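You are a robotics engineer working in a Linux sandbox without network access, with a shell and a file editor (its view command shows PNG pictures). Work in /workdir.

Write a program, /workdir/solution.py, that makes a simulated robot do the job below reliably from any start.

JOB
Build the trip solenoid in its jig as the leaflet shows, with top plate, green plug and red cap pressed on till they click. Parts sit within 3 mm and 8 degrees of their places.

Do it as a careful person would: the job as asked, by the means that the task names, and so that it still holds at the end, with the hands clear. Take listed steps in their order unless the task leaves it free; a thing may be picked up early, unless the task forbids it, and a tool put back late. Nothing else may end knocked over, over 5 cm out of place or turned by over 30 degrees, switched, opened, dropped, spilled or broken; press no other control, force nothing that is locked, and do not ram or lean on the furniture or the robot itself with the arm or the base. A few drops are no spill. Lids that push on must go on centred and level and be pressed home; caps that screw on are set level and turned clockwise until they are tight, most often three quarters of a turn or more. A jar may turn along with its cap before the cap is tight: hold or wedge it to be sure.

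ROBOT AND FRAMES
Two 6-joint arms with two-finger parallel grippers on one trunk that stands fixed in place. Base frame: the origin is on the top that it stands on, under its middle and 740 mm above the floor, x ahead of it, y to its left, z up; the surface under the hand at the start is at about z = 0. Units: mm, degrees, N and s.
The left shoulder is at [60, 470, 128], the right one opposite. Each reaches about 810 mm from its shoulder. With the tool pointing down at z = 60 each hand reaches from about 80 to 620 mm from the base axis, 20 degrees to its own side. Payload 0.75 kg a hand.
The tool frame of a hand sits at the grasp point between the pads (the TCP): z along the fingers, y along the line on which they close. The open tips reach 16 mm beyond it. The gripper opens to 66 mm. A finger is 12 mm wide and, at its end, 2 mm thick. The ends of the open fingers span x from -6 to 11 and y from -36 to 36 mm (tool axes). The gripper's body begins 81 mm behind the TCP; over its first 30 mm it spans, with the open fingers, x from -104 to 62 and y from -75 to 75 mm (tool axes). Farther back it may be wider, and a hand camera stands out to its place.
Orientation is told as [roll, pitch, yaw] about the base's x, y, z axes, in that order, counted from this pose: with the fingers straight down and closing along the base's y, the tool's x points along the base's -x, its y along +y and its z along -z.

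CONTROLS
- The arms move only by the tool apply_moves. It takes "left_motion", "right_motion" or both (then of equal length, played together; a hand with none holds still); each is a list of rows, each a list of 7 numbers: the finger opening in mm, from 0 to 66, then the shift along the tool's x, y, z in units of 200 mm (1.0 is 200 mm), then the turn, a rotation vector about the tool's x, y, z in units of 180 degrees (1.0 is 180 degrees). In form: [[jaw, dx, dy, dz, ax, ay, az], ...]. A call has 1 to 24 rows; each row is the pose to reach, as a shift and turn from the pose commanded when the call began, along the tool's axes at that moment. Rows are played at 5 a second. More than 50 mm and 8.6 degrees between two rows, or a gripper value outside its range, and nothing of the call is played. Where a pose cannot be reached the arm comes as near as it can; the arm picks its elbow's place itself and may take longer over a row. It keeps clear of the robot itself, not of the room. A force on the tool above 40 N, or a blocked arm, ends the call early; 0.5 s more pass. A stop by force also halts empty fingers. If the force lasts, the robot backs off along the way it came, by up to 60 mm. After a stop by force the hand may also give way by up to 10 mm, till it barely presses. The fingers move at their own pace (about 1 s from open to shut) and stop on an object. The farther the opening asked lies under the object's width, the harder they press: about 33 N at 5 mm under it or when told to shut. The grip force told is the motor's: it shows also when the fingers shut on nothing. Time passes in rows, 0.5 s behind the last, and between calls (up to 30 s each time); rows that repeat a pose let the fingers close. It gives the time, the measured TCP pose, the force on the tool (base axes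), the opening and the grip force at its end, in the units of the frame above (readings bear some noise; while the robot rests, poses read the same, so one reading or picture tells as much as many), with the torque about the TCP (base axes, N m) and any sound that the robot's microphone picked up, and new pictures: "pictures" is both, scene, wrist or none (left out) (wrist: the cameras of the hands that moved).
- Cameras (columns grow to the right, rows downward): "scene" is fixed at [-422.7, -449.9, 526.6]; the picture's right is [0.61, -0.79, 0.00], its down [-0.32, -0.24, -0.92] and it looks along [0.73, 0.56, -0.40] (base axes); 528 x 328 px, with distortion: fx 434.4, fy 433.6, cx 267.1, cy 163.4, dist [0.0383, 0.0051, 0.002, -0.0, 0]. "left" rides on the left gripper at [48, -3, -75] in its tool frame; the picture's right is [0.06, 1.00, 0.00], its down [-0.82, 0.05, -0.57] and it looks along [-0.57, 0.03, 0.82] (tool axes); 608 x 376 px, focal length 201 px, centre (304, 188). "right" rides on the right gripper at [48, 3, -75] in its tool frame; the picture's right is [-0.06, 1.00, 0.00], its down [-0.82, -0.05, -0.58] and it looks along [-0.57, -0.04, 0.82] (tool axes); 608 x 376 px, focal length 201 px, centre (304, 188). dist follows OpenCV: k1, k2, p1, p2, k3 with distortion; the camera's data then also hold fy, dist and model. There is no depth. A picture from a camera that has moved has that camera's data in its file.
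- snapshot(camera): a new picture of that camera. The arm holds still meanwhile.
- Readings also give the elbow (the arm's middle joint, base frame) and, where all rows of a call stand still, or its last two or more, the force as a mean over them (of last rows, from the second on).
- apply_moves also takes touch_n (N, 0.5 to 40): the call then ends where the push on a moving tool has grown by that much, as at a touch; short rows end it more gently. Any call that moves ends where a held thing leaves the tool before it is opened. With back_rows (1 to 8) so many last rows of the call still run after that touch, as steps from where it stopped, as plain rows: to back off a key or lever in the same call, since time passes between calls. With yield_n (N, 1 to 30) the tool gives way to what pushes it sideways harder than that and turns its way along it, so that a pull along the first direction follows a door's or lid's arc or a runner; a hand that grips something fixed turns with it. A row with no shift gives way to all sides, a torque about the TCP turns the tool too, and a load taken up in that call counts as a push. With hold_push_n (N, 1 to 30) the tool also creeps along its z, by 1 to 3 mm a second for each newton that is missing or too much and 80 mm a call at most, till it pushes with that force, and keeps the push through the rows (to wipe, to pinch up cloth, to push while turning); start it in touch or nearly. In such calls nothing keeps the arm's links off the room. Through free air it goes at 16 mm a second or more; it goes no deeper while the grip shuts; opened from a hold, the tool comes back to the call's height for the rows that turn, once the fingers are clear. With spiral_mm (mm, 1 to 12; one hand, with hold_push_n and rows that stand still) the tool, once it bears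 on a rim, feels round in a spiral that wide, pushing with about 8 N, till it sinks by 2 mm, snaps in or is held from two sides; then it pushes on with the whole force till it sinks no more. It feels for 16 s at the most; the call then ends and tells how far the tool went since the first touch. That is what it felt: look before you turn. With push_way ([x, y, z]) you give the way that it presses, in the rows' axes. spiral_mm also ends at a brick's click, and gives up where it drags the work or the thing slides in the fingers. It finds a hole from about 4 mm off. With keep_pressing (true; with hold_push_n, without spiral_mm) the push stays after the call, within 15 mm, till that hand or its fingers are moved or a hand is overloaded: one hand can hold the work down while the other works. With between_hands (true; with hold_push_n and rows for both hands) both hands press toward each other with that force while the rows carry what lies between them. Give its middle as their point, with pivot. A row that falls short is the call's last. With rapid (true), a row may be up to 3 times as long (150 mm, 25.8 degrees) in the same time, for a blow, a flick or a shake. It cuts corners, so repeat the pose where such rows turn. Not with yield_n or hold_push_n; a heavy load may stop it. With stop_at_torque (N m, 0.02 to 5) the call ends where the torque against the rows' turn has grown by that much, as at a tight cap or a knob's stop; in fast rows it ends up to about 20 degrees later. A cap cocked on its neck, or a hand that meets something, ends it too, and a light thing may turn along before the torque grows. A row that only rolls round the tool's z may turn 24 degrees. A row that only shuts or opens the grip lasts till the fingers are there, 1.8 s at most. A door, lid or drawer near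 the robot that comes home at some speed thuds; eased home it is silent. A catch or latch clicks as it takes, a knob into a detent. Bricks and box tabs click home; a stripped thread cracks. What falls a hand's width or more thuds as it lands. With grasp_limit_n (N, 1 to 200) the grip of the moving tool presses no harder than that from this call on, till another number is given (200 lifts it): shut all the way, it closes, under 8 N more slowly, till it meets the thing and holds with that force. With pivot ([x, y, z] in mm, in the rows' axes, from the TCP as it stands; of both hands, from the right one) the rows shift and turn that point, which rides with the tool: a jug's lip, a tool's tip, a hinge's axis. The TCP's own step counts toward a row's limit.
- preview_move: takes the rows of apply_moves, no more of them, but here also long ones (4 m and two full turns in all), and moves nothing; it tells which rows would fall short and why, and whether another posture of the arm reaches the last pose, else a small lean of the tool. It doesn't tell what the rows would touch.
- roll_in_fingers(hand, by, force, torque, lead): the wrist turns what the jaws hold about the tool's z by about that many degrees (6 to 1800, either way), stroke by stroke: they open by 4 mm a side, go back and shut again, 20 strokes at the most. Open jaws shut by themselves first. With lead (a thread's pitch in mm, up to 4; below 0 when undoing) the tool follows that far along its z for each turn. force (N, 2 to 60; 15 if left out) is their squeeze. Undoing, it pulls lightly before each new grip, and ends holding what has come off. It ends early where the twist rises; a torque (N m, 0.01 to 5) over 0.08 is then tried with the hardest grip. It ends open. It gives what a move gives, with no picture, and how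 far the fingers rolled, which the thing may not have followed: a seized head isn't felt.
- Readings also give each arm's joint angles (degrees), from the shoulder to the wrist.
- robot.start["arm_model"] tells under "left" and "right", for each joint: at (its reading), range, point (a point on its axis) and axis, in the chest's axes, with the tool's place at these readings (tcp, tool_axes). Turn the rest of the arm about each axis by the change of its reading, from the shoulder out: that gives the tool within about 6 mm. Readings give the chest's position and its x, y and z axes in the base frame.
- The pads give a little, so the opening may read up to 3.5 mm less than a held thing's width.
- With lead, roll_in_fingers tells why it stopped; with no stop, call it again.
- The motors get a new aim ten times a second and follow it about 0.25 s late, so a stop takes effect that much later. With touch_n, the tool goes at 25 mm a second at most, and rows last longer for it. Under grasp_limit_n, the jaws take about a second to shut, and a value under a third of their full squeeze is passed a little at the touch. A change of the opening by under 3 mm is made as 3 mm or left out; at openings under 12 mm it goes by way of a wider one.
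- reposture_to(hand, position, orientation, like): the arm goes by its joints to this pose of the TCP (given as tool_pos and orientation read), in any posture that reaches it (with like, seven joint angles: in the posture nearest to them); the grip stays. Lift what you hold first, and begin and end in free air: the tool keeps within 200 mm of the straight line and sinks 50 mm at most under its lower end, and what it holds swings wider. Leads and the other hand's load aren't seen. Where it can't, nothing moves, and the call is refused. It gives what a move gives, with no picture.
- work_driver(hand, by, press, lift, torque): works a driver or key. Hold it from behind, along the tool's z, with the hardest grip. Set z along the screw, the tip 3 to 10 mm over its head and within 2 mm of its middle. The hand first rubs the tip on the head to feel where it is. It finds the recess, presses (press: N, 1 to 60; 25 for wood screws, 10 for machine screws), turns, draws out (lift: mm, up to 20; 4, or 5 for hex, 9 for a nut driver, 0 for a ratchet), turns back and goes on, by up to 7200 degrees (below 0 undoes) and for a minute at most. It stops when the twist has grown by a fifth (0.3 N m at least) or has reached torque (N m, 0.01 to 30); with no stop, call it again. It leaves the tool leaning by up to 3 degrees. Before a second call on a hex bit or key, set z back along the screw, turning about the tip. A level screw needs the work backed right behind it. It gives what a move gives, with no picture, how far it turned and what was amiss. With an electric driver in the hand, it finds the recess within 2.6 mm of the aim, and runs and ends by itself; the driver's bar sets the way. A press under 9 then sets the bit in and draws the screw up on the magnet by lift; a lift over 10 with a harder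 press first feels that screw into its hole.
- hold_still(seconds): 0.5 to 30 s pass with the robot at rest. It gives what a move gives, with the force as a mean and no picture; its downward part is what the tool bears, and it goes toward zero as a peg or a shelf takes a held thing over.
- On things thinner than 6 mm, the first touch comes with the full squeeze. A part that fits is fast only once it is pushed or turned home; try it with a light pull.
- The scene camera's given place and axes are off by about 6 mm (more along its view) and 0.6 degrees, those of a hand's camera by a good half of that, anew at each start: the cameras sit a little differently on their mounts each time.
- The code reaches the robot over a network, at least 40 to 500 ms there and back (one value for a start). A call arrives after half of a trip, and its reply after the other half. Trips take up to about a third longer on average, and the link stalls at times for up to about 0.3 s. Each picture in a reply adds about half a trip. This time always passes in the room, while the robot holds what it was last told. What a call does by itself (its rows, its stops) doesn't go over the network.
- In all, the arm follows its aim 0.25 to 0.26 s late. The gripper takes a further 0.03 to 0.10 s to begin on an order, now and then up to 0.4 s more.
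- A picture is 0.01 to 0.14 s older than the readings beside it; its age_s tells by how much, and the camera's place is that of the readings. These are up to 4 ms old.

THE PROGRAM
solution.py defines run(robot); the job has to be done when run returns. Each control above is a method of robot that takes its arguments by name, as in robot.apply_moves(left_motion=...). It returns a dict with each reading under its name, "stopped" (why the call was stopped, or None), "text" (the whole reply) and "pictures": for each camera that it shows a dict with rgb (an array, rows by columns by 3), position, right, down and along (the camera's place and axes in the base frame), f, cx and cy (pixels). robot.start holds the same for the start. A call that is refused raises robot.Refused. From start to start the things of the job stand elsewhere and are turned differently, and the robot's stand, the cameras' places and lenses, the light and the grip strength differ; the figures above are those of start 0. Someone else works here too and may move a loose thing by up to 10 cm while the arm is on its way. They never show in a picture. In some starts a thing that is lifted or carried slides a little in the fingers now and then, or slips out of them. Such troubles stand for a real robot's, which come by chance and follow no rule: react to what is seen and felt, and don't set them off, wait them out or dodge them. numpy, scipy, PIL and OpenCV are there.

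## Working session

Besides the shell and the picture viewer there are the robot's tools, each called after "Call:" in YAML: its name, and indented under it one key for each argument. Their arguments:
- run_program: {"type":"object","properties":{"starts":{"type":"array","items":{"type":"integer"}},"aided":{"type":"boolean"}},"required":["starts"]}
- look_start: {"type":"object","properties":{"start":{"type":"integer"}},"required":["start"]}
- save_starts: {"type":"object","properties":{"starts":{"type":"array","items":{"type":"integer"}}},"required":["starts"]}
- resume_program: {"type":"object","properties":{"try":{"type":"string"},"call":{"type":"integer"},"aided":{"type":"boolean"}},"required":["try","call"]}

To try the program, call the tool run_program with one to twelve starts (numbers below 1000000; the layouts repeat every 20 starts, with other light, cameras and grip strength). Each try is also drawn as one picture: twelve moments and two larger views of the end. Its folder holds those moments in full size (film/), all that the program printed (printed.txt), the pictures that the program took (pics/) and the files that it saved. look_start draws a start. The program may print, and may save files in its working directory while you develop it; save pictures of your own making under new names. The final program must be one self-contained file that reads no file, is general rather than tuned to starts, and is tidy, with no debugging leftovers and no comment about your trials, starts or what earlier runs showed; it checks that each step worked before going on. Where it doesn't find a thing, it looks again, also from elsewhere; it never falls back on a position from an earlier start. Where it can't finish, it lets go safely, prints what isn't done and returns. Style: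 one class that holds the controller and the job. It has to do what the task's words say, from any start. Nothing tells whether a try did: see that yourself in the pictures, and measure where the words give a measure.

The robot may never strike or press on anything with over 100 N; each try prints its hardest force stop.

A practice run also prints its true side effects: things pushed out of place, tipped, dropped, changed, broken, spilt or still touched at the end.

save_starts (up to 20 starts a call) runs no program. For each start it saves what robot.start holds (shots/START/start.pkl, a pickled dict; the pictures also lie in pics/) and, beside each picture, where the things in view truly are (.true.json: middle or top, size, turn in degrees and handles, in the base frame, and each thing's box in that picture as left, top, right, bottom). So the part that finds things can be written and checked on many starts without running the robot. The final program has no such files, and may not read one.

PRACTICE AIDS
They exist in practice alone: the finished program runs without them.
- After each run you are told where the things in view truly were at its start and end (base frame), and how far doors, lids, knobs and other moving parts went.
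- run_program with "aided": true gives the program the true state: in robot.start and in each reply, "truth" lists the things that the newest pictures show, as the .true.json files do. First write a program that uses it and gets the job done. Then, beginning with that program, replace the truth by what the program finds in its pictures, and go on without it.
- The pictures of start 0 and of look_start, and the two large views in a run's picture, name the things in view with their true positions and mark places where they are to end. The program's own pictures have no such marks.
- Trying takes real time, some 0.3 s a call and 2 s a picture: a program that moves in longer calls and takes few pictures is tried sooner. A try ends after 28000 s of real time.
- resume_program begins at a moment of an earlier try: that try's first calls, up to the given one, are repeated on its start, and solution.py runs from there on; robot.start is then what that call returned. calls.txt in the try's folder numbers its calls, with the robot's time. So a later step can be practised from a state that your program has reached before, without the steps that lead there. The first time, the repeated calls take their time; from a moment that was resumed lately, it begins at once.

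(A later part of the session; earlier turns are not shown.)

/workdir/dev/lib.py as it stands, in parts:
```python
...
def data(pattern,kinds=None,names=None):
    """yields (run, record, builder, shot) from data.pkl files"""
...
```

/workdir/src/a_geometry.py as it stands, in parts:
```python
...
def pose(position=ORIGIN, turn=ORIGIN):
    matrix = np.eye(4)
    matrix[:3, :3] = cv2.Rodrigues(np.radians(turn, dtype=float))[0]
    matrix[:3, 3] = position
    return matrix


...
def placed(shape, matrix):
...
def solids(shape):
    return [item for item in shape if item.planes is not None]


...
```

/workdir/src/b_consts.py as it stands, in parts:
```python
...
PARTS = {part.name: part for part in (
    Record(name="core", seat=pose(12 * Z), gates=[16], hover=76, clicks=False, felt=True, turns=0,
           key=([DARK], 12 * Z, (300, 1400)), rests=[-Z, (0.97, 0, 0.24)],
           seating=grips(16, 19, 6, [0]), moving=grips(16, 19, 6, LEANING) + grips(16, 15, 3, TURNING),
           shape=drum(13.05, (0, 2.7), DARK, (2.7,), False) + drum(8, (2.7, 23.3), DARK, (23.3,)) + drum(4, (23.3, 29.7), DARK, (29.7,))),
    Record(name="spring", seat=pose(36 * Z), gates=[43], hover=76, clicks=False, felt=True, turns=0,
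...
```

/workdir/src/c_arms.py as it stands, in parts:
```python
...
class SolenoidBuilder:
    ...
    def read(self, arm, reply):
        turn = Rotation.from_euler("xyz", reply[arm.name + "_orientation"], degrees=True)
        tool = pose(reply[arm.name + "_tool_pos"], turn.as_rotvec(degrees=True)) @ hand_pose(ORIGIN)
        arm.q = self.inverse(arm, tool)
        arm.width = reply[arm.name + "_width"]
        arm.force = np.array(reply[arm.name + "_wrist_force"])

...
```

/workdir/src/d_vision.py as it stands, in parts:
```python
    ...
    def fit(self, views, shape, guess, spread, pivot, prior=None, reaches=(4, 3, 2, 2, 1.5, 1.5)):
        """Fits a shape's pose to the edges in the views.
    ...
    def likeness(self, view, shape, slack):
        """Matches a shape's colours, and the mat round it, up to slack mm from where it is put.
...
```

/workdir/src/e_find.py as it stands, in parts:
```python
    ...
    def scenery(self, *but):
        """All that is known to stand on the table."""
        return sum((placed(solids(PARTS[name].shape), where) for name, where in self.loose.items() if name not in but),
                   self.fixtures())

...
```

```bash
cd /workdir && cat src/h_handle.py src/i_job.py
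```

```text
    # ---------------------------------------------------------------------- handling parts

    def pick(self, move):
        """Takes a loose part with the planned grip and lifts it."""
        part, arm, grip, where = move.part, move.arm, move.grip, move.start
        arm.jaw = min(OPEN, grip.width + 14)
        tips, top = carry(where @ grip.tool, 16 * Z)[2], carry(where, corners_of(part.shape))[:, 2].max()
        shot = self.travel(arm, self.raised(arm, where @ grip.tool, max(top + 18, 62) - tips), picture=True)
        self.notice(shot, where[:3, 3])
        for slack, rise in ((12, top + 6 - tips), (4, 0), (1, None)):
            found = self.track(part, shot, where, slack, move.start[2, 3])
            if found.score < 0.2:
                raise Setback(f"the {part.name} is not where it was")
            where = found.pose
            if part.name == "plug" and move.seats and slack == 4 and not self.screws_show(self.view(shot), where):
                raise Setback("the plug's screws are not up")
            if rise is not None:
                shot = self.slide(arm, self.raised(arm, where @ grip.tool, rise), picture=True)
        self.settle(arm, where @ grip.tool, PADS, 0.7)
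        held = inv(self.tool(arm)) @ where
        held = pose(-carry(held @ grip.tool, PADS)[1] * Y) @ held
        arm.held = Record(part=part, pose=held, taken=held, width=grip.width, origin=move.start)
        del self.loose[part.name]
        self.check_hold(arm, self.grip(arm, max(grip.width - 9, 0), picture=True))
        arm.held.taken = arm.held.pose
        self.check_hold(arm, self.slide(arm, self.raised(arm, self.tool(arm), 35), picture=True))

    @staticmethod
    def holds(arm):
        return arm.held is not None and -4.8 < arm.width - arm.held.width < 2.5

    def check_hold(self, arm, shot):
        """Measures anew how the part lies between the fingers, in which it may have slid down or tipped."""
        held, tool = arm.held, self.tool(arm)
        if not self.holds(arm):
            raise Setback(f"the {held.part.name} is not in the hand")
        view, shape = self.view(shot, placed(self.scenery(), inv(tool)), np.eye(4)), held.part.shape
        found = self.fit([view], shape, held.pose, (0.7, 0.3, 0.15, 0.1, 0.1, 1), PADS, held.taken)
        drops = np.outer(np.arange(-2, 18, 0.5), -tool[2, :3] * (1, 0, 1))
        turns = [ORIGIN, *np.kron([[-2], [-1], [1], [2]], [3.5 * Y, 3 * Z])[:8 * (held.part.turns > 0)]]
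        start = self.search([view], shape, [nudged(held.pose, np.r_[ORIGIN, turn], PADS) for turn in turns], drops)[1]
        slid = self.fit([view], shape, start, (0.4, 0.3, 0.7, 0.1, 1.5 if held.part.turns else 0.3, 1), PADS)
        self.dbg = (found, slid, start)
        change = gap(found.pose, slid.pose)
        if slid.support > found.support + 0.08 and (norm(change[:3]) > 1 or norm(change[3:]) > 1.5):
            found, held.taken = slid, slid.pose
        held.pose = found.pose

    def foot(self, arm):
        return carry(self.tool(arm), arm.held.pose[:3, 3])

    def descend(self, arm, goal):
        """Lowers the held part by a few millimetres, chiefly by the shoulder; tells how far it stays above the goal."""
        path = np.linspace(arm.q, self.steer(arm, goal @ inv(arm.held.pose), arm.held.pose[:3, 3]), 7)
        self.drive(arm, path[1:], free=False)
        return self.foot(arm)[2] - goal[2, 3]

    def touch_down(self, arm, goal):
        """Lowers the held part toward a pose until it rests on something there."""
        if not any(self.descend(arm, pose(-depth * Z) @ goal) > 4.5 for depth in (4.5, 7.5, 10.5, 13.5)):
            raise Setback(f"the {arm.held.part.name} meets no ground")

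    def disown(self, arm):
        """Notes where the part was when it left the hand."""
        self.lost[arm.held.part.name], arm.held = self.tool(arm) @ arm.held.pose, None

    def let_go(self, arm, play):
        """Opens the fingers a little and draws them up."""
        self.relax(arm)
        self.grip(arm, min(OPEN, arm.held.width + play))
        self.disown(arm)
        return self.slide(arm, self.raised(arm, self.tool(arm), 40), picture=True, free=False)

    def set_down(self, arm, goal):
        part, held = arm.held.part, arm.held
        shot = self.travel(arm, self.raised(arm, goal @ inv(held.pose), 55), picture=True)
        self.check_hold(arm, shot)
        self.notice(shot, goal[:3, 3], placed(part.shape, self.tool(arm) @ held.pose))
        self.slide(arm, pose(12 * Z) @ goal @ inv(held.pose))
        self.settle(arm, pose(5 * Z) @ goal @ inv(held.pose), held.pose[:3, 3], 2)
        self.touch_down(arm, goal)
        where = pose((self.foot(arm) - goal[:3, 3]) * (1, 1, 0)) @ goal
        if self.track(part, self.let_go(arm, 14), where, 6).score < 0.2:
            raise Setback(f"the {part.name} did not stay where it was put")
        self.loose[part.name] = where

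    # --------------------------------------------------------------------------- inserting

    def sight_seat(self, shot, blockers, guess):
        """The jig's pose as told by the yoke, which has some play on its base; None if it is not seen well."""
        jig = self.sight_jig(shot, blockers, guess)
        if jig is None:
            return None
        view, spread = self.view(shot, blockers + placed(BASE, jig)), (0.5, 0.5, 0.02, 0.01, 0.01, 0.5)
        return self.fit([view], self.assembly(YOKE), jig, spread, jig[:3, 3], reaches=(2, 1.5, 1.5)).pose

    def aim(self, arm, shot, seat):
        """Measures the held part and its seat in one picture; tells whether the seat was seen."""
        self.check_hold(arm, shot)
        jig = self.sight_seat(shot, placed(arm.held.part.shape, self.tool(arm) @ arm.held.pose), seat.jig)
        seat.jig = seat.jig if jig is None else jig
        return jig is not None

    @staticmethod
    def above(seat, height, offset=ORIGIN):
        """The pose of a part on the way to its seat, with its foot at this height in the jig."""
        return seat.jig @ pose(offset + (height - seat.pose[2, 3]) * Z) @ seat.pose

    def height(self, arm, seat):
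        """How high the held part's foot is in the jig. A part that has clicked is home."""
        return seat.pose[2, 3] if self.clicked else carry(inv(seat.jig), self.foot(arm))[2]

    def poise(self, arm, goal, tolerance):
        self.settle(arm, goal @ inv(arm.held.pose), arm.held.pose[:3, 3], tolerance)

    def back_off(self, arm, goal):
        """Draws the held part up from what it rests on, then brings it to a pose."""
        rise = goal[2, 3] - self.foot(arm)[2]
        if rise > 1.5:
            self.drive(arm, [self.steer(arm, pose(rise * Z) @ self.tool(arm), arm.held.pose[:3, 3])], free=False)
        self.poise(arm, goal, 0.6)

    def feel(self, arm, seat, gate):
        """Rests the held part on the rim beside its opening, to learn how far it is from the camera."""
        held, aside = arm.held, carry(inv(seat.jig), self.tool(arm)[:3, 1] + seat.jig[:3, 3]) * (5.5, 5.5, 0)
        self.poise(arm, self.above(seat, gate + 5, aside), 1)
        self.touch_down(arm, self.above(seat, gate, aside))
        error = self.height(arm, seat) - gate
        if abs(error) > 5:
            raise Setback(f"the {held.part.name} is not held as it seems")
        sight = carry(held.pose, corners_of(held.part.shape).mean(0)) - arm.mount[:3, 3]
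        shift = pose(sight * error / -(self.tool(arm)[2, :3] @ sight))
        held.pose, held.taken = shift @ held.pose, shift @ held.taken
        self.back_off(arm, self.above(seat, gate + 3.5))

    def thread(self, arm, seat, gate):
        """Dabs the held part round an opening at this height until it goes in."""
        if self.height(arm, seat) < gate - 2.3:
            return
        for count, offset in enumerate(PECKS):
            over = gate + 3
            self.back_off(arm, self.above(seat, over, offset))
            if count % 3 == 0:
                self.aim(arm, self.look(arm), seat)
                self.poise(arm, self.above(seat, over, offset), 0.6)
            for depth in (5, 8):
                self.descend(arm, self.above(seat, gate - depth, offset))
                if self.height(arm, seat) < gate - 2.3:
                    return
                if self.height(arm, seat) > gate - 0.8:
                    break
        raise Setback(f"the {arm.held.part.name} does not go in")

    def feed(self, arm, seat, goal):
        """Lowers the held part to this height in short steps, and frees it where it catches."""
        for _ in range(16):
            height = self.height(arm, seat)
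            if height < goal + 3.5:
                return
            step = max(goal, height - 9)
            self.slide(arm, self.above(seat, step) @ inv(arm.held.pose), 3, free=False)
            if self.height(arm, seat) > step + 3.5 and self.descend(arm, self.above(seat, step - 2)) > 5:
                self.thread(arm, seat, self.height(arm, seat))
        raise Setback(f"the {arm.held.part.name} sticks on its way")

    def press(self, arm):
        """Pushes the held part down, harder and harder, until it clicks."""
        rest, forces = arm.q, iter(range(10, 38, 3))
        while not self.clicked:
            force = next(forces, None)
            if force is None:
                raise Setback(f"the {arm.held.part.name} does not click")
            self.lean(arm, rest, arm.held.pose[:3, 3], force)

    def work_home(self, arm, seat):
        """Takes the held part down through its openings, and presses it on if it has to click."""
        part = arm.held.part
        floor = part.seat[2, 3]
        for gate in part.gates:
            self.feed(arm, seat, gate + 3)
            self.thread(arm, seat, gate)
        self.feed(arm, seat, floor + 1)
        if not self.clicked:
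            self.touch_down(arm, self.above(seat, floor))
        if self.height(arm, seat) > floor + 2.5 + 2 * part.clicks:
            raise Setback(f"the {part.name} does not go home")
        if part.clicks:
            self.press(arm)

    def insert(self, arm, goal):
        part, seat = arm.held.part, Record(jig=self.jig, pose=inv(self.jig) @ goal)
        hover = self.above(seat, part.hover, part.seat[:3, 3] * (0.2, 0.2, 0))
        if not self.aim(arm, self.travel(arm, hover @ inv(arm.held.pose), picture=True), seat):
            raise Setback("the jig is not seen well")
        if part.felt:
            self.feel(arm, seat, part.gates[0])
        else:
            self.poise(arm, self.above(seat, part.gates[0] + 4), 1.5)
        for _ in range(4):
            with suppress(Overload):
                self.work_home(arm, seat)
                break
        else:
            raise Setback(f"the {part.name} meets too much force")
        if part.clicks:
            self.seated[part.name] = part.seat
        shot = self.let_go(arm, 8)
        if not part.clicks and self.find_in_jig(part, shot, [part.seat[2, 3]]) is None:
            raise Setback(f"the {part.name} is not seen in its seat")
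        self.seated[part.name] = part.seat

    # ----------------------------------------------------------------------------- the job

    def sweep(self, arm, height):
        """Pictures of this arm's half of the table."""
        self.make_room(arm)
        self.park(arm)
        arm.jaw = OPEN
        shots = [self.slide(arm, hand_pose((230, arm.side * y, height), arm.side * yaw, pitch), 35, picture=True)
                 for y, pitch, yaw in ((360, 25, 0), (360, 0, 0), (360, -25, 0), (130, -25, 0), (130, 0, 0),
                                       (130, 25, 0), (130, 0, -60), (200, -20, -90))]
        arm.parked = False
        return shots

    def survey(self):
        for arm in self.arms:
            self.slide(arm, hand_pose((230, self.tool(arm)[1, 3], 240)), 35)
            self.park(arm)
        shots = []
        for arm in self.arms:
            own = self.sweep(arm, 220)
            self.calibrate_mount(arm, own[:3])
            if not self.find_jig(arm, own) and not self.find_jig(arm, self.sweep(arm, 290)):
                raise Unfinished("the jig is not found")
            shots += own
        self.find_leaflet(shots)
        for name in ("coil", "plate", "plug", "cap", "core", "plunger", "spring"):
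            for _, where in self.candidates(PARTS[name], shots, PARTS[name].rests[:1])[:1]:
                self.loose[name] = where
        return True

    def put_back(self, arm):
        """Lifts a hand from its work, and sets what it still holds down where it was taken."""
        self.relax(arm)
        if arm.held and arm.held.part.clicks and self.clicked:
            self.seated[arm.held.part.name] = arm.held.part.seat
            self.let_go(arm, 8)
        self.grip(arm, arm.jaw)
        if arm.held and not self.holds(arm):
            self.disown(arm)
        self.slide(arm, self.raised(arm, self.tool(arm), 30), 5, free=False)
        if arm.held:
            self.set_down(arm, arm.held.origin)

    def put_down(self, arm):
        """Lowers what a hand holds till it rests on something, and lets go of it there."""
        if arm.held:
            with suppress(Setback):
                for _ in range(25):
                    if self.descend(arm, pose(-9 * Z) @ self.tool(arm) @ arm.held.pose) > 5:
                        break
            self.let_go(arm, 14)

    def recover(self):
        """After a setback: frees the hands, and doubts the place of the part that was being handled."""
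        for arm in self.arms:
            if not arm.parked:
                self.put_back(arm)
        if self.subject in self.loose:
            self.lost[self.subject] = self.loose.pop(self.subject)

    def advance(self, part, early=False):
        """Makes one move for a part, or for a neighbour that is in its way; tells if none is needed.

        Before its turn, a part is only moved from a place where it would be hemmed in later.
        """
        self.subject, self.clicked = part.name, False
        if part.name not in self.loose and part.name not in self.seated:
            self.seek(part)
        if part.name in self.seated or (early and not self.hemmed(part)):
            return True
        self.calibrate_joints()
        gaps = {name: norm(gap(where, self.loose[part.name])[:2]) for name, where in self.loose.items()}
        moves = (self.plan(PARTS[name], early or name != part.name) for name in sorted(gaps, key=gaps.get) if gaps[name] < 110)
        move = next(filter(None, moves), None)
        if move is None:
            raise Setback(f"no way is found to take the {part.name} where it lies")
        self.subject = move.part.name
        self.pick(move)
        self.clicked = False
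        (self.insert if move.seats else self.set_down)(move.arm, move.goal)
        return False

    def persist(self, step, *arguments, tries=16):
        """Repeats a step until it tells that it is through, and recovers from each setback."""
        troubled = False
        for _ in range(tries):
            try:
                if troubled:
                    self.recover()
                troubled = False
                if step(*arguments):
                    return
            except Setback as trouble:
                print(f"Trying again: {trouble}")
                troubled = True
        raise Unfinished("too many tries have failed")

    def install(self, part):
        if part.name in self.loose and self.loose[part.name][2, 2] < 0.9:
            self.lost[part.name] = self.loose.pop(part.name)
        self.persist(self.advance, part)

    def build(self):
        try:
            if self.jig is None:
                self.persist(self.survey, tries=3)
                for part in PARTS.values():
                    with suppress(Unfinished):
                        self.persist(self.advance, part, True, tries=5)
            for part in PARTS.values():
                self.install(part)
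            print("The solenoid is built.")
        except Unfinished as trouble:
            print(f"Not done, as {trouble}. Still to be put in: {', '.join(name for name in PARTS if name not in self.seated)}.")
        finally:
            for arm, step in itertools.product(self.arms, (self.put_back, self.put_down, self.park)):
                if not arm.parked:
                    with suppress(Setback):
                        step(arm)
```

```bash
cd /workdir && cat dev/tail.py dev/build.sh dev/ed.py dev/tr.sh dev/sum.sh; cat dev/body1.py
```

```text
import pickle, time, os, sys, functools, traceback
np.set_printoptions(precision=2, suppress=True, linewidth=200)
class Rec:
    def __init__(s, robot):
        s.r = robot; s.start = robot.start; s.Refused = robot.Refused; s.n = 0; s.last = robot.start; s.truth = {}; s.text = []
    def __getattr__(s, name):
        def call(**kw):
            res = getattr(s.r, name)(**kw); s.n += 1
            if 't' in res: s.last = res
            for t in res.get('truth', []): s.truth[t['name'].split()[-1]] = (s.n, t)
            odd = [l for l in res['text'].split('\n') if not l.startswith(('t:', 'left_', 'right_', 'chest', 'left joints', 'right joints', 'stops so far'))]
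            if odd and name != 'snapshot': say('   TEXT', ' / '.join(odd)[:400])
            return res
        return call
J = None; DEPTH = [0]; LOG = []; OV = []
def say(*a):
    line = f"[{J.robot.n if J else 0}] " + ' ' * DEPTH[0] + ' '.join(str(x) for x in a); LOG.append(line)
    with open('trace.txt', 'a') as f: f.write(line + '\n')
def wrap(name, after=None, before=None):
    f = getattr(SolenoidBuilder, name)
    @functools.wraps(f)
    def g(self, *a, **k):
        ctx = before(self, *a, **k) if before else None
        DEPTH[0] += 1
        try: r = f(self, *a, **k)
        except Setback as e: DEPTH[0] -= 1; say(name, 'SETBACK', e); raise
        DEPTH[0] -= 1
        if after: after(self, r, ctx, *a, **k)
        return r
    setattr(SolenoidBuilder, name, g)
def overlay(j, view, shape, label, size=300):
    P, uv, n = j.outline(view, shape)
    if not len(uv): return
    off, g = j.nearest_edges(j.smoothed(view.shot), uv, n, 1.5)
    u, v = (uv.max(0) + uv.min(0)) / 2; half = (uv.max(0) - uv.min(0)).max() * .62 + 8; sc = size / 2 / half
    M = np.array([[-sc, 0, (u + half) * sc], [0, -sc, (v + half) * sc]], float)
    im = cv2.warpAffine((255 * (view.shot.rgb / 255.) ** .75).astype('uint8'), M, (size, size), flags=cv2.INTER_CUBIC)
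    for p, o, gg in zip(uv, off, g):
        a = M @ [*p, 1]; cv2.circle(im, (int(a[0] * 16), int(a[1] * 16)), 10, (0, 255, 0) if abs(o) < .7 and gg > .017 else (255, 0, 255), -1, cv2.LINE_AA, 4)
    for c, w in (((0, 0, 0), 3), ((255, 255, 0), 1)): cv2.putText(im, label, (3, 13), 0, .45, c, w, cv2.LINE_AA)
    os.makedirs('ov', exist_ok=True); OV.append(0); cv2.imwrite(f'ov/{j.robot.n:04d}_{len(OV):03d}_{label.split()[1]}.jpg', im[..., ::-1])
FITS = []
def nameof(shape): return next((p.name for p in PARTS.values() if p.shape is shape), 'jig')
def a_fit(j, r, c, views, shape, guess, *a, **k):
    j.lastfit = r
    if j.jig is None or not solids(shape): return
    caller = sys._getframe(2).f_code.co_name
    if caller != 'sight_seat' and sys._getframe(4).f_code.co_name not in ('examine', '<listcomp>'): overlay(j, views[-1], placed(shape, r.pose), f"{j.robot.n} {nameof(shape)} {caller} {r.support:.2f}")
    FITS.append(dict(n=j.robot.n, caller=caller, name=nameof(shape), pose=r.pose, guess=guess, support=r.support, tool=j.tool(views[-1].shot.arm, views[-1].shot.q), q=views[-1].shot.q, width=views[-1].shot.width, arm=views[-1].shot.arm.name, mount=views[-1].shot.arm.mount))
def truth(j, name):
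    n, t = j.robot.truth.get(name, (0, None))
    return f"truth@{n} {t['centre']} z{t['foot_top_z']} tilt{t['tilt']} yaw{t['yaw']}" if t else ''
def heldtxt(T): return f"{T[:3,3]} axis {np.degrees(T[:2,2])}"
def snapshot_state(j, tag):
    state = {k: v for k, v in j.__dict__.items() if k not in ('robot',)}
    pickle.dump(state, open(f'state_{j.robot.n}.pkl', 'wb')); say('STATE', tag, j.robot.n, 't', j.robot.last['t'])
wrap('fit', a_fit)
DATA = []
def keep(j, kind, shot, **k):
    a = shot.arm
    DATA.append(dict(kind=kind, n=shot.n, k=shot.k, arm=a.name, q=shot.q, width=shot.width, focal=shot.focal, centre=shot.centre, mount=a.mount, offsets=a.offsets, links=a.links, shoulder=a.shoulder,
                     jig=j.jig, leaflet=j.leaflet, loose=dict(j.loose), seated=dict(j.seated), truth={n: t for n, (m, t) in j.robot.truth.items() if m == shot.n}, **k))
SHOTS = []
def a_shot(j, r, c, *a, **k): r.n = j.robot.n; r.k = len(SHOTS); SHOTS.append(0)
wrap('shot', a_shot)
def a_track(j, r, c, part, shot, guess, slack, level=None):
    if slack != 7:
        keep(j, 'track', shot, name=part.name, guess=guess, slack=slack, level=level, pose=r.pose, score=r.score)
        say('track', part.name, f"{r.pose[:3,3]} moved {gap(guess, r.pose)[[0,1,2,5]]} score {r.score:.2f} sup {r.support:.2f}/{r.count}", truth(j, part.name))
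    else: EX.append((r.score, r.pose, shot))
EX = []
def a_examine(j, r, c, part, where):
    if EX:
        EX.sort(key=lambda e: -e[0]); keep(j, 'examine', EX[0][2], name=part.name, guess=where, pose=r)
        overlay(j, j.view(EX[0][2]), placed(part.shape, EX[0][1]), f"{j.robot.n} {part.name} examine {EX[0][0]:.2f}")
    say('EXAMINE', part.name, where[:3, 3], '->', None if r is None else f"{r[:3,3]} up {r[:3,2]}", [(round(float(s), 2), round(angle(p[:3, 2], EX[0][1][:3, 2]))) for s, p, _ in EX[:5]], truth(j, part.name)); EX.clear()
wrap('track', a_track); wrap('examine', a_examine)
def a_hold(j, r, c, arm, shot):
    keep(j, 'hold', shot, name=arm.held.part.name, guess=c, pose=arm.held.pose, taken=arm.held.taken)
    say('hold', f"w{arm.width}", heldtxt(arm.held.pose), 'd', gap(c, arm.held.pose)[[0, 1, 2, 4, 5]], f"sup {j.dbg[0].support:.2f}/{j.dbg[0].count} slid {j.dbg[1].support:.2f} {gap(c, j.dbg[1].pose)[[0, 2, 4, 5]]}", 'SLID' * (j.dbg[1].pose is arm.held.pose), truth(j, arm.held.part.name))
wrap('check_hold', a_hold, lambda j, arm, shot: arm.held.pose)
wrap('sight_jig', lambda j, r, c, shot, *a, **k: j.jig is not None and setattr(j, 'sj', (r, f"sup {j.lastfit.support:.2f}/{j.lastfit.count}")))
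wrap('sight_seat', lambda j, r, c, shot, *a, **k: say('jig', None if r is None else f"{gap(j.jig, r, 50 * Z)} yoke {gap(j.sj[0], r)[[0, 1, 5]]} {j.lastfit.support:.2f}", j.sj[1]))
def a_injig(j, r, c, part, shot, heights):
    keep(j, 'injig', shot, name=part.name, pose=r)
    say('INJIG', part.name, None if r is None else gap(part.seat, r), [round(float(f["support"]), 2) for f in FITS[-len(heights):]], truth(j, part.name))
wrap('find_in_jig', a_injig)
wrap('candidates', lambda j, r, c, part, shots, rests, *a: (len(shots) > 1 or (r and norm(r[0][1][:2, 3] - j.loose.get(part.name, r[0][1])[:2, 3]) > 30)) and say('cand', part.name, [(round(float(s), 2), *p[:2, 3].round().astype(int).tolist()) for s, p in r[:4]]))
wrap('settle', lambda j, r, c, arm, goal, point, tol: j.robot.n > c[1] and say('settle', c[0][:3], '->', gap(j.tool(arm), goal, point), j.robot.n - c[1], 'calls'), lambda j, arm, goal, point, tol: (gap(j.tool(arm), goal, point), j.robot.n))
wrap('descend', lambda j, r, c, arm, goal: say('descend', f"{c:.1f} to {goal[2,3]:.1f} short {r:.1f} xy", gap(goal, j.tool(arm) @ arm.held.pose)[[0, 1, 3, 4, 5]], 'F', arm.force), lambda j, arm, goal: j.foot(arm)[2])
wrap('feel', lambda j, r, c, arm, seat, gate: say('FEEL', arm.held.part.name, gap(c, arm.held.pose)[:3]), lambda j, arm, *a: arm.held.pose)
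wrap('thread', lambda j, r, c, arm, seat, gate: say('THREAD', arm.held.part.name, f"{gate:.0f} at {j.height(arm, seat):.1f} calls", j.robot.n - c), lambda j, arm, *a: j.robot.n)
wrap('feed', lambda j, r, c, arm, seat, goal: j.robot.n > c and say('feed', f"{goal:.0f} at {j.height(arm, seat):.1f} calls", j.robot.n - c, gap(j.above(seat, goal), j.tool(arm) @ arm.held.pose)[[0, 1, 3, 4, 5]], 'F', arm.force), lambda j, arm, *a: j.robot.n)
wrap('lean', lambda j, r, c, arm, rest, point, force: say('lean', force, 'moved', gap(c, j.tool(arm), point)[:3], 'F', arm.force, 'w', arm.width), lambda j, arm, *a: j.tool(arm))
wrap('travel', lambda j, r, c, arm, goal, *a, **k: say('travel', arm.name, goal[:3, 3], 'err', gap(j.tool(arm), goal)[:3]))
wrap('plan', lambda j, r, c, part, *a, **k: say('PLAN', part.name, None) if r is None else say('PLAN', part.name, r.arm.name, 'seats' if r.seats else r.goal[:3, 3], f"cost {r.cost:.1f} tilt {angle((r.start @ r.grip.tool)[:3,2], -Z):.0f}"))
wrap('let_go', lambda j, r, c, arm, *a, **k: say('let_go', c, truth(j, c)), lambda j, arm, *a, **k: arm.held.part.name)
wrap('install', None, lambda j, part: part.name in j.seated or snapshot_state(j, part.name))
wrap('calibrate_joints', lambda j, r, c: len(j.seated) and say('CALIB', j.jig[:2, 3], j.arms[0].offsets, j.arms[1].offsets, len(j.sightings)))
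wrap('screws_show', lambda j, r, *a: r and say('screws show')); wrap('advance'); wrap('recover')
MOVES = []
wrap('play', lambda j, r, c, arm, aims, *a, **k: MOVES.append((j.robot.n, arm.name, c[0], c[1], np.array(aims), arm.q, np.r_[arm.force, j.robot.last[arm.name + '_moment']], arm.sag, arm.friction, [f.name for f in traceback.extract_stack()[-12:] if f.name not in ('g', '<lambda>', '<genexpr>')])), lambda j, arm, *a, **k: (arm.q, arm.aim))
def run(robot):
    global J
    J = j = SolenoidBuilder.__new__(SolenoidBuilder) if RESUME else SolenoidBuilder(Rec(robot)); t0 = time.process_time()
    if RESUME:
        j.robot = Rec(robot)
        j.__dict__.update(pickle.load(open(f'/workdir/runs/{RESUME[0]}/state_{RESUME[1]}.pkl', 'rb'))); j.robot.n = RESUME[1]
    try: body(j)
    except Exception: say(traceback.format_exc()); print(traceback.format_exc()[-600:])
    pickle.dump((DATA, MOVES), open('data.pkl', 'wb'))
    print('calls', j.robot.n, 't', j.robot.last['t'], 'cpu', round(time.process_time() - t0), 'seated', list(j.seated))
#!/bin/bash
# usage: build.sh BODY [RUN CALL]
cd /workdir
if [ -n "$2" ]; then R="('$2', $3)"; else R=None; fi
(cat src/*.py dev/tail.py; echo "RESUME = $R"; cat dev/$1.py) > solution.py
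python -m py_compile solution.py
import re
def sub(p,a,b,n=1):
    p='/workdir/src/'+p+'.py' if '/' not in p else p
    s=open(p).read(); assert a in s,(p,a); open(p,'w').write(s.replace(a,b) if n==0 else s.replace(a,b,n))
def put(name,text):
    """replace method `name` (with its decorator) in src by text"""
    import glob
    for p in glob.glob('/workdir/src/*.py'):
        s=open(p).read()
        m=re.search(r'(    @staticmethod\n)?    def %s\(.*?(?=\n    @|\n    def |\n    # -|\n\ndef |\Z)'%name,s,re.S)
        if m:
            open(p,'w').write(s[:m.start()]+(text.strip('\n')+'\n' if text else '')+s[m.end()+(0 if text else 1):]); return
    raise KeyError(name)
#!/bin/bash
# tr.sh RUN FROM TO [pattern] [exclude]
awk -v a=$2 -v b=$3 '{n=substr($1,2)+0} n>=a && n<=b' /workdir/runs/$1/trace.txt | grep -E "${4:-.}" | grep -vE "${5:-settle|travel|jig \[|stops so far: [0-9]+, the hardest at [0-9]+ N$}" | sed -E 's/np.float64\(([^)]*)\)/\1/g; s/ +/ /g; s/\.0([],])/\1/g; s/\[ /[/g' | cut -c1-${W:-170}
#!/bin/bash
for r in /workdir/runs/$1_start*; do echo -n "${r##*_start}: "; awk '/THREAD/{printf "%s%s:%s ", substr($3,1,4), $4, $NF} /lean [0-9]/{f=$3} /heard: snap/{s=1} /let_go/{if(s) printf "<%s@%s> ", $3, f; s=0; f=""} /advance SETBACK/{printf "!SB "}' $r/trace.txt | cut -c1-230; echo; done | grep -v '^$'
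def body(j):
    j.build()
```

```bash
cd /workdir
W=150 dev/tr.sh 025_start15 291 345 'lean|TEXT|THREAD|FEEL|SETBACK|descend' | head -50; echo; grep -h "lean [0-9]" runs/025_start*/trace.txt | awk '{print $3}' | sort -n | uniq -c; dev/sum.sh 025
```

```text
[303] descend 105.2 to 95.2 short 5.1 xy [0.51 1.27 -0.53 0.25 -0.19] F [-2.1 -3.7 -2.9]
[308] FEEL cap [-0.28 -0.01 0.55]
[315] descend 100.5 to 94.8 short -2.0 xy [0.28 0.11 -1.51 -0.16 0.04] F [5.2 10.3 0.2]
[315] THREAD cap 100 at 93.0 calls 7
[316] descend 92.8 to 85.3 short 4.2 xy [0.49 0.21 -1.61 -0.14 0.04] F [0.3 0.1 -0.4]
[317] descend 89.5 to 82.3 short 6.9 xy [0.76 0.46 -1.5 -0.07 0.14] F [7.1 14.9 8.7]
[318] lean 10 moved [-0.1 -0.21 -0.1 ] F [-6.7 -10.9 7.3] w 18.9
[319] lean 13 moved [0.11 -0.21 -0.2 ] F [2.4 5.9 18.5] w 18.9
[320] lean 16 moved [-0.16 -0.47 -0.43] F [-2.1 -4.1 17.4] w 18.9
[321] lean 19 moved [-0.46 -0.59 -1.83] F [-6. -10.4 15.9] w 18.9
[322] lean 22 moved [-0.42 -0.15 -1.61] F [3.5 6.8 22.9] w 18.9
[323] lean 25 moved [-0.33 -1.02 -6.85] F [2.7 7.2 21.7] w 18.8
[324] lean 28 moved [-0.82 -0.67 -4.74] F [3.1 5.3 23.6] w 18.4
[325] lean 31 moved [-0. 0.1 0. ] F [-1.7 -2.9 24.4] w 18.4
[326] lean 34 moved [0. -0.2 -0. ] F [5.9 10. 29.8] w 16.9
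[327] lean 37 moved [0.13 -0.14 -0. ] F [-1.7 -2.8 29.6] w 16.8
[327] advance SETBACK the cap does not click
[335] descend 4.7 to -4.4 short -1.9 xy [-1.33 0.17 -0.15 0.35 0.21] F [2. 1.9 -2.1]
[336] descend -6.3 to -7.4 short -0.8 xy [-0.47 -0.13 -0.18 0.22 0.01] F [0. 1.1 -1.5]
[337] descend -8.3 to -10.4 short 2.1 xy [-0.15 0.97 0.09 0.15 0.21] F [2. 2. -0.7]
[338] descend -8.4 to -13.4 short 5.0 xy [0.37 0.64 0. 0.1 0.21] F [-1.8 -0.3 -0.7]

     34 10
     32 13
     22 16
     18 19
     14 22
     11 25
      9 28
      8 31
      8 34
      7 37
10: core16:9 spri43:2 coil73:7 coil52:8 coil36:5 plun64:2 plat100:6 plat92:3 plat73:51 <plate@16> !SB plug40:7 <plug@16> cap100:2 <cap@13> 
11: core16:7 spri43:5 !SB 
12: core16:7 spri43:3 coil73:8 coil52:2 coil36:2 plun64:4 plat100:2 plat92:8 plat73:38 <plate@25> plug40:2 <plug@19> cap100:7 <cap@16> 
13: core16:3 spri43:2 coil73:2 coil52:4 coil36:3 coil24:57 
14: !SB core16:11 spri43:6 coil73:5 coil52:20 coil36:7 plun64:3 plat100:5 plat92:9 plat73:2 <plate@25> plug40:4 <plug@13> cap100:2 <cap@19> 
15: !SB core16:5 spri43:13 coil73:2 coil52:10 coil36:2 plun64:6 plat100:9 plat92:8 plat73:9 <plate@22> plug40:4 <plug@13> cap100:7 !SB cap100:4 !SB cap100:3 !SB cap100:8 !SB cap100:5 !SB cap100:3 !SB cap100:2 cap100:0 !SB cap100:15 !S
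16: core16:7 spri43:2 coil73:37 coil52:19 coil36:12 !SB 
17: !SB core16:6 spri43:2 coil73:2 coil52:3 coil36:5 plun64:3 plat100:4 plat92:13 plat73:16 <plate@19> plug40:3 <plug@13> cap100:7 <cap@13> 
19: core16:4 !SB spri43:2 !SB coil73:4 coil52:3 coil36:7 plun64:2 plat100:5 plat92:8 plat73:3 <plate@13> plug40:3 <plug@16> cap100:2 <cap@10> 
4: !SB core16:2 spri43:2 coil73:2 coil52:3 coil36:5 plun64:5 plat100:6 plat92:11 plat73:4 <plate@22> plug40:5 <plug@13> cap100:5 <cap@13> 
8: core16:5 spri43:5 coil73:2 coil52:3 coil36:4 plun64:64 plat100:3 plat92:6 plat73:44 <plate@28> plug40:3 <plug@13> cap100:13 <cap@19> 
9: core16:3 spri43:2 coil73:4 coil52:13 coil36:13 plun64:3 plat100:7 plat92:15 plat73:2 <plate@22> plug40:2 <plug@10> cap100:3 <cap@13> 
```

```bash
cd /workdir && cat dev/lib.py; W=190 dev/tr.sh 025_start16 75 100 'track|PLAN|hold|cand|SETBACK'; ls runs/025_start16 | head -20
```

```text
import pickle,glob,json,sys,time,numpy as np
from PIL import Image, ImageDraw
np.set_printoptions(precision=2, suppress=True, linewidth=200)
import os; os.chdir('/workdir')
exec(''.join(open(f).read() for f in sorted(glob.glob('/workdir/src/*.py'))))
def load(run): return pickle.load(open(glob.glob(f'/workdir/runs/{run}/log.pkl')[0],'rb'))
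def layout(s):
    T={}
    for f in glob.glob(f'shots/{s%20}/**/*.true.json',recursive=True):
        for t in json.load(open(f))['things']: T[t['name'].split()[-1]]=t
    return T
def shots_of(j,log):
    out=[]
    for k,r in enumerate(log):
        for a in j.arms:
            if a.name+'_tool_pos' in r and a.name in r.get('pictures',{}):
                j.read(a,r); s=j.shot(a,r); s.k=k; s.reply=r; out.append(s)
    return out
def sheet(ims,cols,out='pics/m.png'):
    ims=[Image.fromarray(i) if isinstance(i,np.ndarray) else i for i in ims]
    W=max(i.width for i in ims);H=max(i.height for i in ims)
    M=Image.new('RGB',(W*cols,H*((len(ims)+cols-1)//cols)))
    for i,im in enumerate(ims): M.paste(im,((i%cols)*W,(i//cols)*H))
    M.save(out)
SURV=sorted(x.split('/')[1] for x in glob.glob('runs/01[01]_start*'))
PAL=np.array([[40,60,120],[255,0,0],[0,255,0],[255,255,0],[255,140,0],[0,0,0],[230,230,230],[90,0,90]],'u1')
def overlay(j,view,shape,half=None,size=400,centre=None,labels=False):
    P,uv,n=j.outline(view,shape)
    off,g=j.nearest_edges(j.smoothed(view.shot),uv,n,1.5) if len(uv) else ([],[])
    if not len(uv): half=half or 150; centre=(304,188) if centre is None else centre
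    u,v=(uv.max(0)+uv.min(0))/2 if centre is None else centre
    half=half or (uv.max(0)-uv.min(0)).max()*.65+4; sc=size/2/half
    M=np.array([[-sc,0,(u+half)*sc],[0,-sc,(v+half)*sc]],float)
    src=PAL[j.labels(view.shot)] if labels else (255*(view.shot.rgb/255.)**.75).astype('uint8')
    im=cv2.warpAffine(src,M,(size,size),flags=cv2.INTER_CUBIC)
    for p,o,gg in zip(uv,off,g):
        a=M@[*p,1]; cv2.circle(im,(int(a[0]*16),int(a[1]*16)),13,(0,255,0) if abs(o)<.7 and gg>.017 else (255,0,255),-1,cv2.LINE_AA,4)
    return im
def txt(im,t):
    cv2.putText(im,str(t),(3,13),0,.45,(0,0,0),3,cv2.LINE_AA); cv2.putText(im,str(t),(3,13),0,.45,(255,255,0),1,cv2.LINE_AA); return im
def surveyed(run,use=range(9),verbose=False):
    log=load(run); j=SolenoidBuilder(Record(start=log[0])); S=shots_of(j,log)[2:]
    S=[s for i,s in enumerate(S) if i%8 in use]
    for a in j.arms:
        sh=[s for s in S if s.arm is a]; j.calibrate_mount(a,sh[:3]); ok=j.find_jig(a,sh)
        if verbose: print('  ',ok,a.offsets,[(round(s.found.support,2),s.found.count) for s in sh if hasattr(s,'found')])
    return j,S,log
def surveys():
    for run,(arms,jig,leaf,S,T,st) in pickle.load(open('dev/surv.pkl','rb')).items():
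        j=SolenoidBuilder(Record(start=st)); j.arms,j.jig,j.leaflet=arms,jig,leaf; yield run,j,S,T
ST=None
def data(pattern,kinds=None,names=None):
    """yields (run, record, builder, shot) from data.pkl files"""
    global ST
    ST=ST or load('011_start21')[0]
    for f in sorted(sum((glob.glob(f'runs/{p}/data.pkl') for p in pattern.split()),[])):
        run=f.split('/')[1]
        files=[x for x in sorted(glob.glob(f'runs/{run}/pics/*.json'),key=lambda x:int(os.path.basename(x).split('_')[0])) if 'scene' not in x and 'true' not in x and not os.path.basename(x).startswith('000')]
        pos=np.array([json.load(open(x))['position'] for x in files]); k=-1; last=None; skip=0
        j0=SolenoidBuilder(Record(start=ST))
        for d in pickle.load(open(f,'rb'))[0]:
            if 'k' in d:
                a=[a for a in j0.arms if a.name==d['arm']][0]; P=(j0.forward(a,d['q'])@a.mount)[:3,3]
                while d['k']+skip+1<len(pos) and norm(pos[d['k']+skip]-P)>9: skip+=1
                k=d['k']+skip
            elif d['n']!=last:
                a=[a for a in j0.arms if a.name==d['arm']][0]; e=norm(pos-(j0.forward(a,d['q'])@a.mount)[:3,3],axis=1); e[:k+1]=999
                k=int(np.argmax(e<e.min()+.15)); last=d['n']
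            if kinds and d['kind'] not in kinds or names and d['name'] not in names: continue
            j=SolenoidBuilder(Record(start=ST)); a=[a for a in j.arms if a.name==d['arm']][0]
            a.mount,a.offsets,a.links,a.shoulder,a.q,a.width=d['mount'],d['offsets'],d['links'],d['shoulder'],d['q'],d['width']
            j.jig,j.leaflet,j.loose,j.seated=d['jig'],d['leaflet'],d['loose'],{n:PARTS[n].seat for n in d['seated']}
            rgb=np.array(Image.open(files[k][:-4]+'png').convert('RGB'))
            yield run,Record(**d),j,Record(arm=a,q=a.q,width=a.width,rgb=rgb,focal=d['focal'],centre=d['centre'],labels=None,edges=None,n=d['n'])
[75] PLAN coil left seats cost 2.5 tilt 0
[78] track coil [386.62 460.78 -0.87] moved [-0.28 0.63 -0.92 -2.95] score 0.39 sup 0.58/387 truth@78 [398, 453, 24] z[0, 48] tilt0 yaw42.0
[79] track coil [386.49 461. -1.17] moved [-0.13 0.23 -0.31 0.07] score 0.43 sup 0.63/386 truth@79 [398, 453, 24] z[0, 48] tilt0 yaw42.0
[80] track coil [386.51 461.03 -0.97] moved [0.02 0.03 0.2 -0.03] score 0.50 sup 0.68/365 truth@80 [398, 453, 24] z[0, 48] tilt0 yaw42.0
[82] hold w38.5 [2.01 0.23 44.27] axis [0.1 -0.19] d [0.16 0.16 0.03 0.05 0.16] sup 0.59/356 slid 0.58 [0.31 0.07 0.27 0.17] truth@82 [399, 453, 24] z[0, 49] tilt1 yaw42.0
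[83] hold w38.5 [2.04 0.27 44.28] axis [0.06 -0.25] d [0.03 0.05 0.01 0.04 -0.04] sup 0.57/358 slid 0.58 [0.16 0.03 0.21 -0. ] truth@83 [399, 453, 61] z[37, 86] tilt1 yaw42.0
[86] hold w38.5 [2.07 0.3 44.28] axis [0.06 -0.25] d [0.02 0.02 -0. 0.01 0.09] sup 0.57/357 slid 0.58 [0.26 -0.02 0.31 0.02] truth@86 [349, 111, 98] z[73, 123] tilt2 yaw-180.0
[91] hold w38.5 [2.05 0.29 44.29] axis [0.06 -0.25] d [-0.02 -0.01 0.01 -0.01 -0.06] sup 0.58/356 slid 0.58 [0.19 -0. 0.26 -0.07] truth@91 [351, 107, 102] z[77, 127] tilt2 yaw-180.0
calls.txt
data.pkl
film
film.png
ov
pics
printed.txt
solution.py
state_23.pkl
state_54.pkl
state_75.pkl
trace.txt
```

```bash
cd /workdir && cat > dev/q1.py <<'E'
exec(open('/workdir/dev/lib.py').read())
for run,d,j,shot in data('025_* 02[0-3]_*',['track'],['coil']):
    if d.slack not in (12,6): continue
    part=PARTS['coil']
    view=j.view(shot,j.scenery('coil'))
    t=time.time()
    L=[j.likeness(view,placed(solids(part.shape),d.pose@pose(turn=a*Z)),1.5)[0] for a in (0,90,180,270)]
    S=[j.fit([view],part.shape,d.pose@pose(turn=a*Z),(1,1,1,.1,.1,1),d.pose[:3,3],reaches=(2,1.5)).support for a in (0,90,180,270)]
    print(run,d.n,d.slack,np.array(L),np.array(S),np.array(L)*S, 'BAD' if np.argmax(np.array(L)*S) else '')
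E
python dev/q1.py
```

```text
020_start0 87 12 [0.93 0.87 0.75 0.71] [0.86 0.87 0.73 0.6 ] [0.8  0.76 0.55 0.42] 
020_start18 65 12 [0.92 0.71 0.72 0.87] [0.82 0.59 0.69 0.83] [0.76 0.42 0.5  0.72] 
020_start6 75 12 [0.92 0.7  0.73 0.88] [0.84 0.57 0.66 0.83] [0.77 0.4  0.48 0.73] 
021_start1 94 12 [0.88 0.67 0.73 0.83] [0.89 0.58 0.73 0.86] [0.78 0.39 0.53 0.71] 
021_start18 237 12 [0.92 0.71 0.72 0.86] [0.86 0.59 0.67 0.84] [0.79 0.42 0.48 0.73] 
021_start2 80 12 [0.89 0.83 0.74 0.66] [0.89 0.88 0.75 0.58] [0.79 0.73 0.56 0.39] 
021_start3 76 12 [0.87 0.83 0.71 0.71] [0.84 0.86 0.71 0.61] [0.73 0.72 0.5  0.43] 
021_start5 77 12 [0.9  0.85 0.72 0.69] [0.84 0.85 0.68 0.58] [0.76 0.72 0.49 0.4 ] 
021_start7 72 12 [0.91 0.69 0.71 0.84] [0.79 0.57 0.65 0.8 ] [0.72 0.39 0.46 0.67] 
025_start10 77 12 [0.89 0.68 0.72 0.84] [0.78 0.56 0.65 0.82] [0.7  0.38 0.47 0.68] 
025_start12 113 12 [0.87 0.7  0.85 0.76] [0.82 0.59 0.76 0.65] [0.72 0.41 0.65 0.5 ] 
025_start12 126 6 [0.88 0.69 0.84 0.72] [0.84 0.6  0.76 0.62] [0.74 0.41 0.64 0.45] 
025_start12 128 12 [0.91 0.69 0.73 0.84] [0.82 0.57 0.69 0.84] [0.75 0.4  0.5  0.71] 
025_start13 112 12 [0.9  0.83 0.74 0.67] [0.83 0.84 0.69 0.59] [0.75 0.7  0.51 0.4 ] 
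025_start14 100 12 [0.92 0.85 0.78 0.68] [0.88 0.88 0.79 0.61] [0.81 0.75 0.62 0.41] 
025_start14 113 6 [0.89 0.85 0.72 0.67] [0.85 0.9  0.73 0.59] [0.76 0.77 0.53 0.4 ] BAD
025_start14 115 12 [0.88 0.69 0.74 0.85] [0.84 0.57 0.67 0.82] [0.74 0.39 0.5  0.69] 
025_start15 114 12 [0.91 0.85 0.71 0.69] [0.83 0.86 0.7  0.58] [0.75 0.73 0.5  0.4 ] 
025_start16 78 12 [0.68 0.85 0.72 0.89] [0.58 0.73 0.6  0.81] [0.39 0.61 0.44 0.72] BAD
025_start17 121 12 [0.87 0.83 0.74 0.67] [0.84 0.84 0.7  0.58] [0.73 0.7  0.51 0.39] 
025_start19 93 12 [0.89 0.88 0.72 0.67] [0.9  0.9  0.72 0.58] [0.8  0.79 0.52 0.39] 
025_start19 105 6 [0.89 0.84 0.7  0.68] [0.86 0.89 0.72 0.59] [0.77 0.75 0.5  0.41] 
025_start19 107 12 [0.23 0.23 0.22 0.22] [0.03 0.02 0.02 0.02] [0.01 0.   0.   0.01] 
025_start19 118 12 [0.86 0.67 0.72 0.85] [0.85 0.58 0.73 0.88] [0.73 0.39 0.53 0.75] BAD
025_start4 93 12 [0.85 0.83 0.7  0.67] [0.73 0.77 0.61 0.5 ] [0.62 0.64 0.43 0.34] BAD
025_start8 77 12 [0.9  0.87 0.73 0.71] [0.84 0.88 0.73 0.6 ] [0.76 0.76 0.53 0.43] BAD
025_start9 71 12 [0.9  0.85 0.7  0.71] [0.87 0.88 0.67 0.6 ] [0.78 0.75 0.47 0.43] 
```

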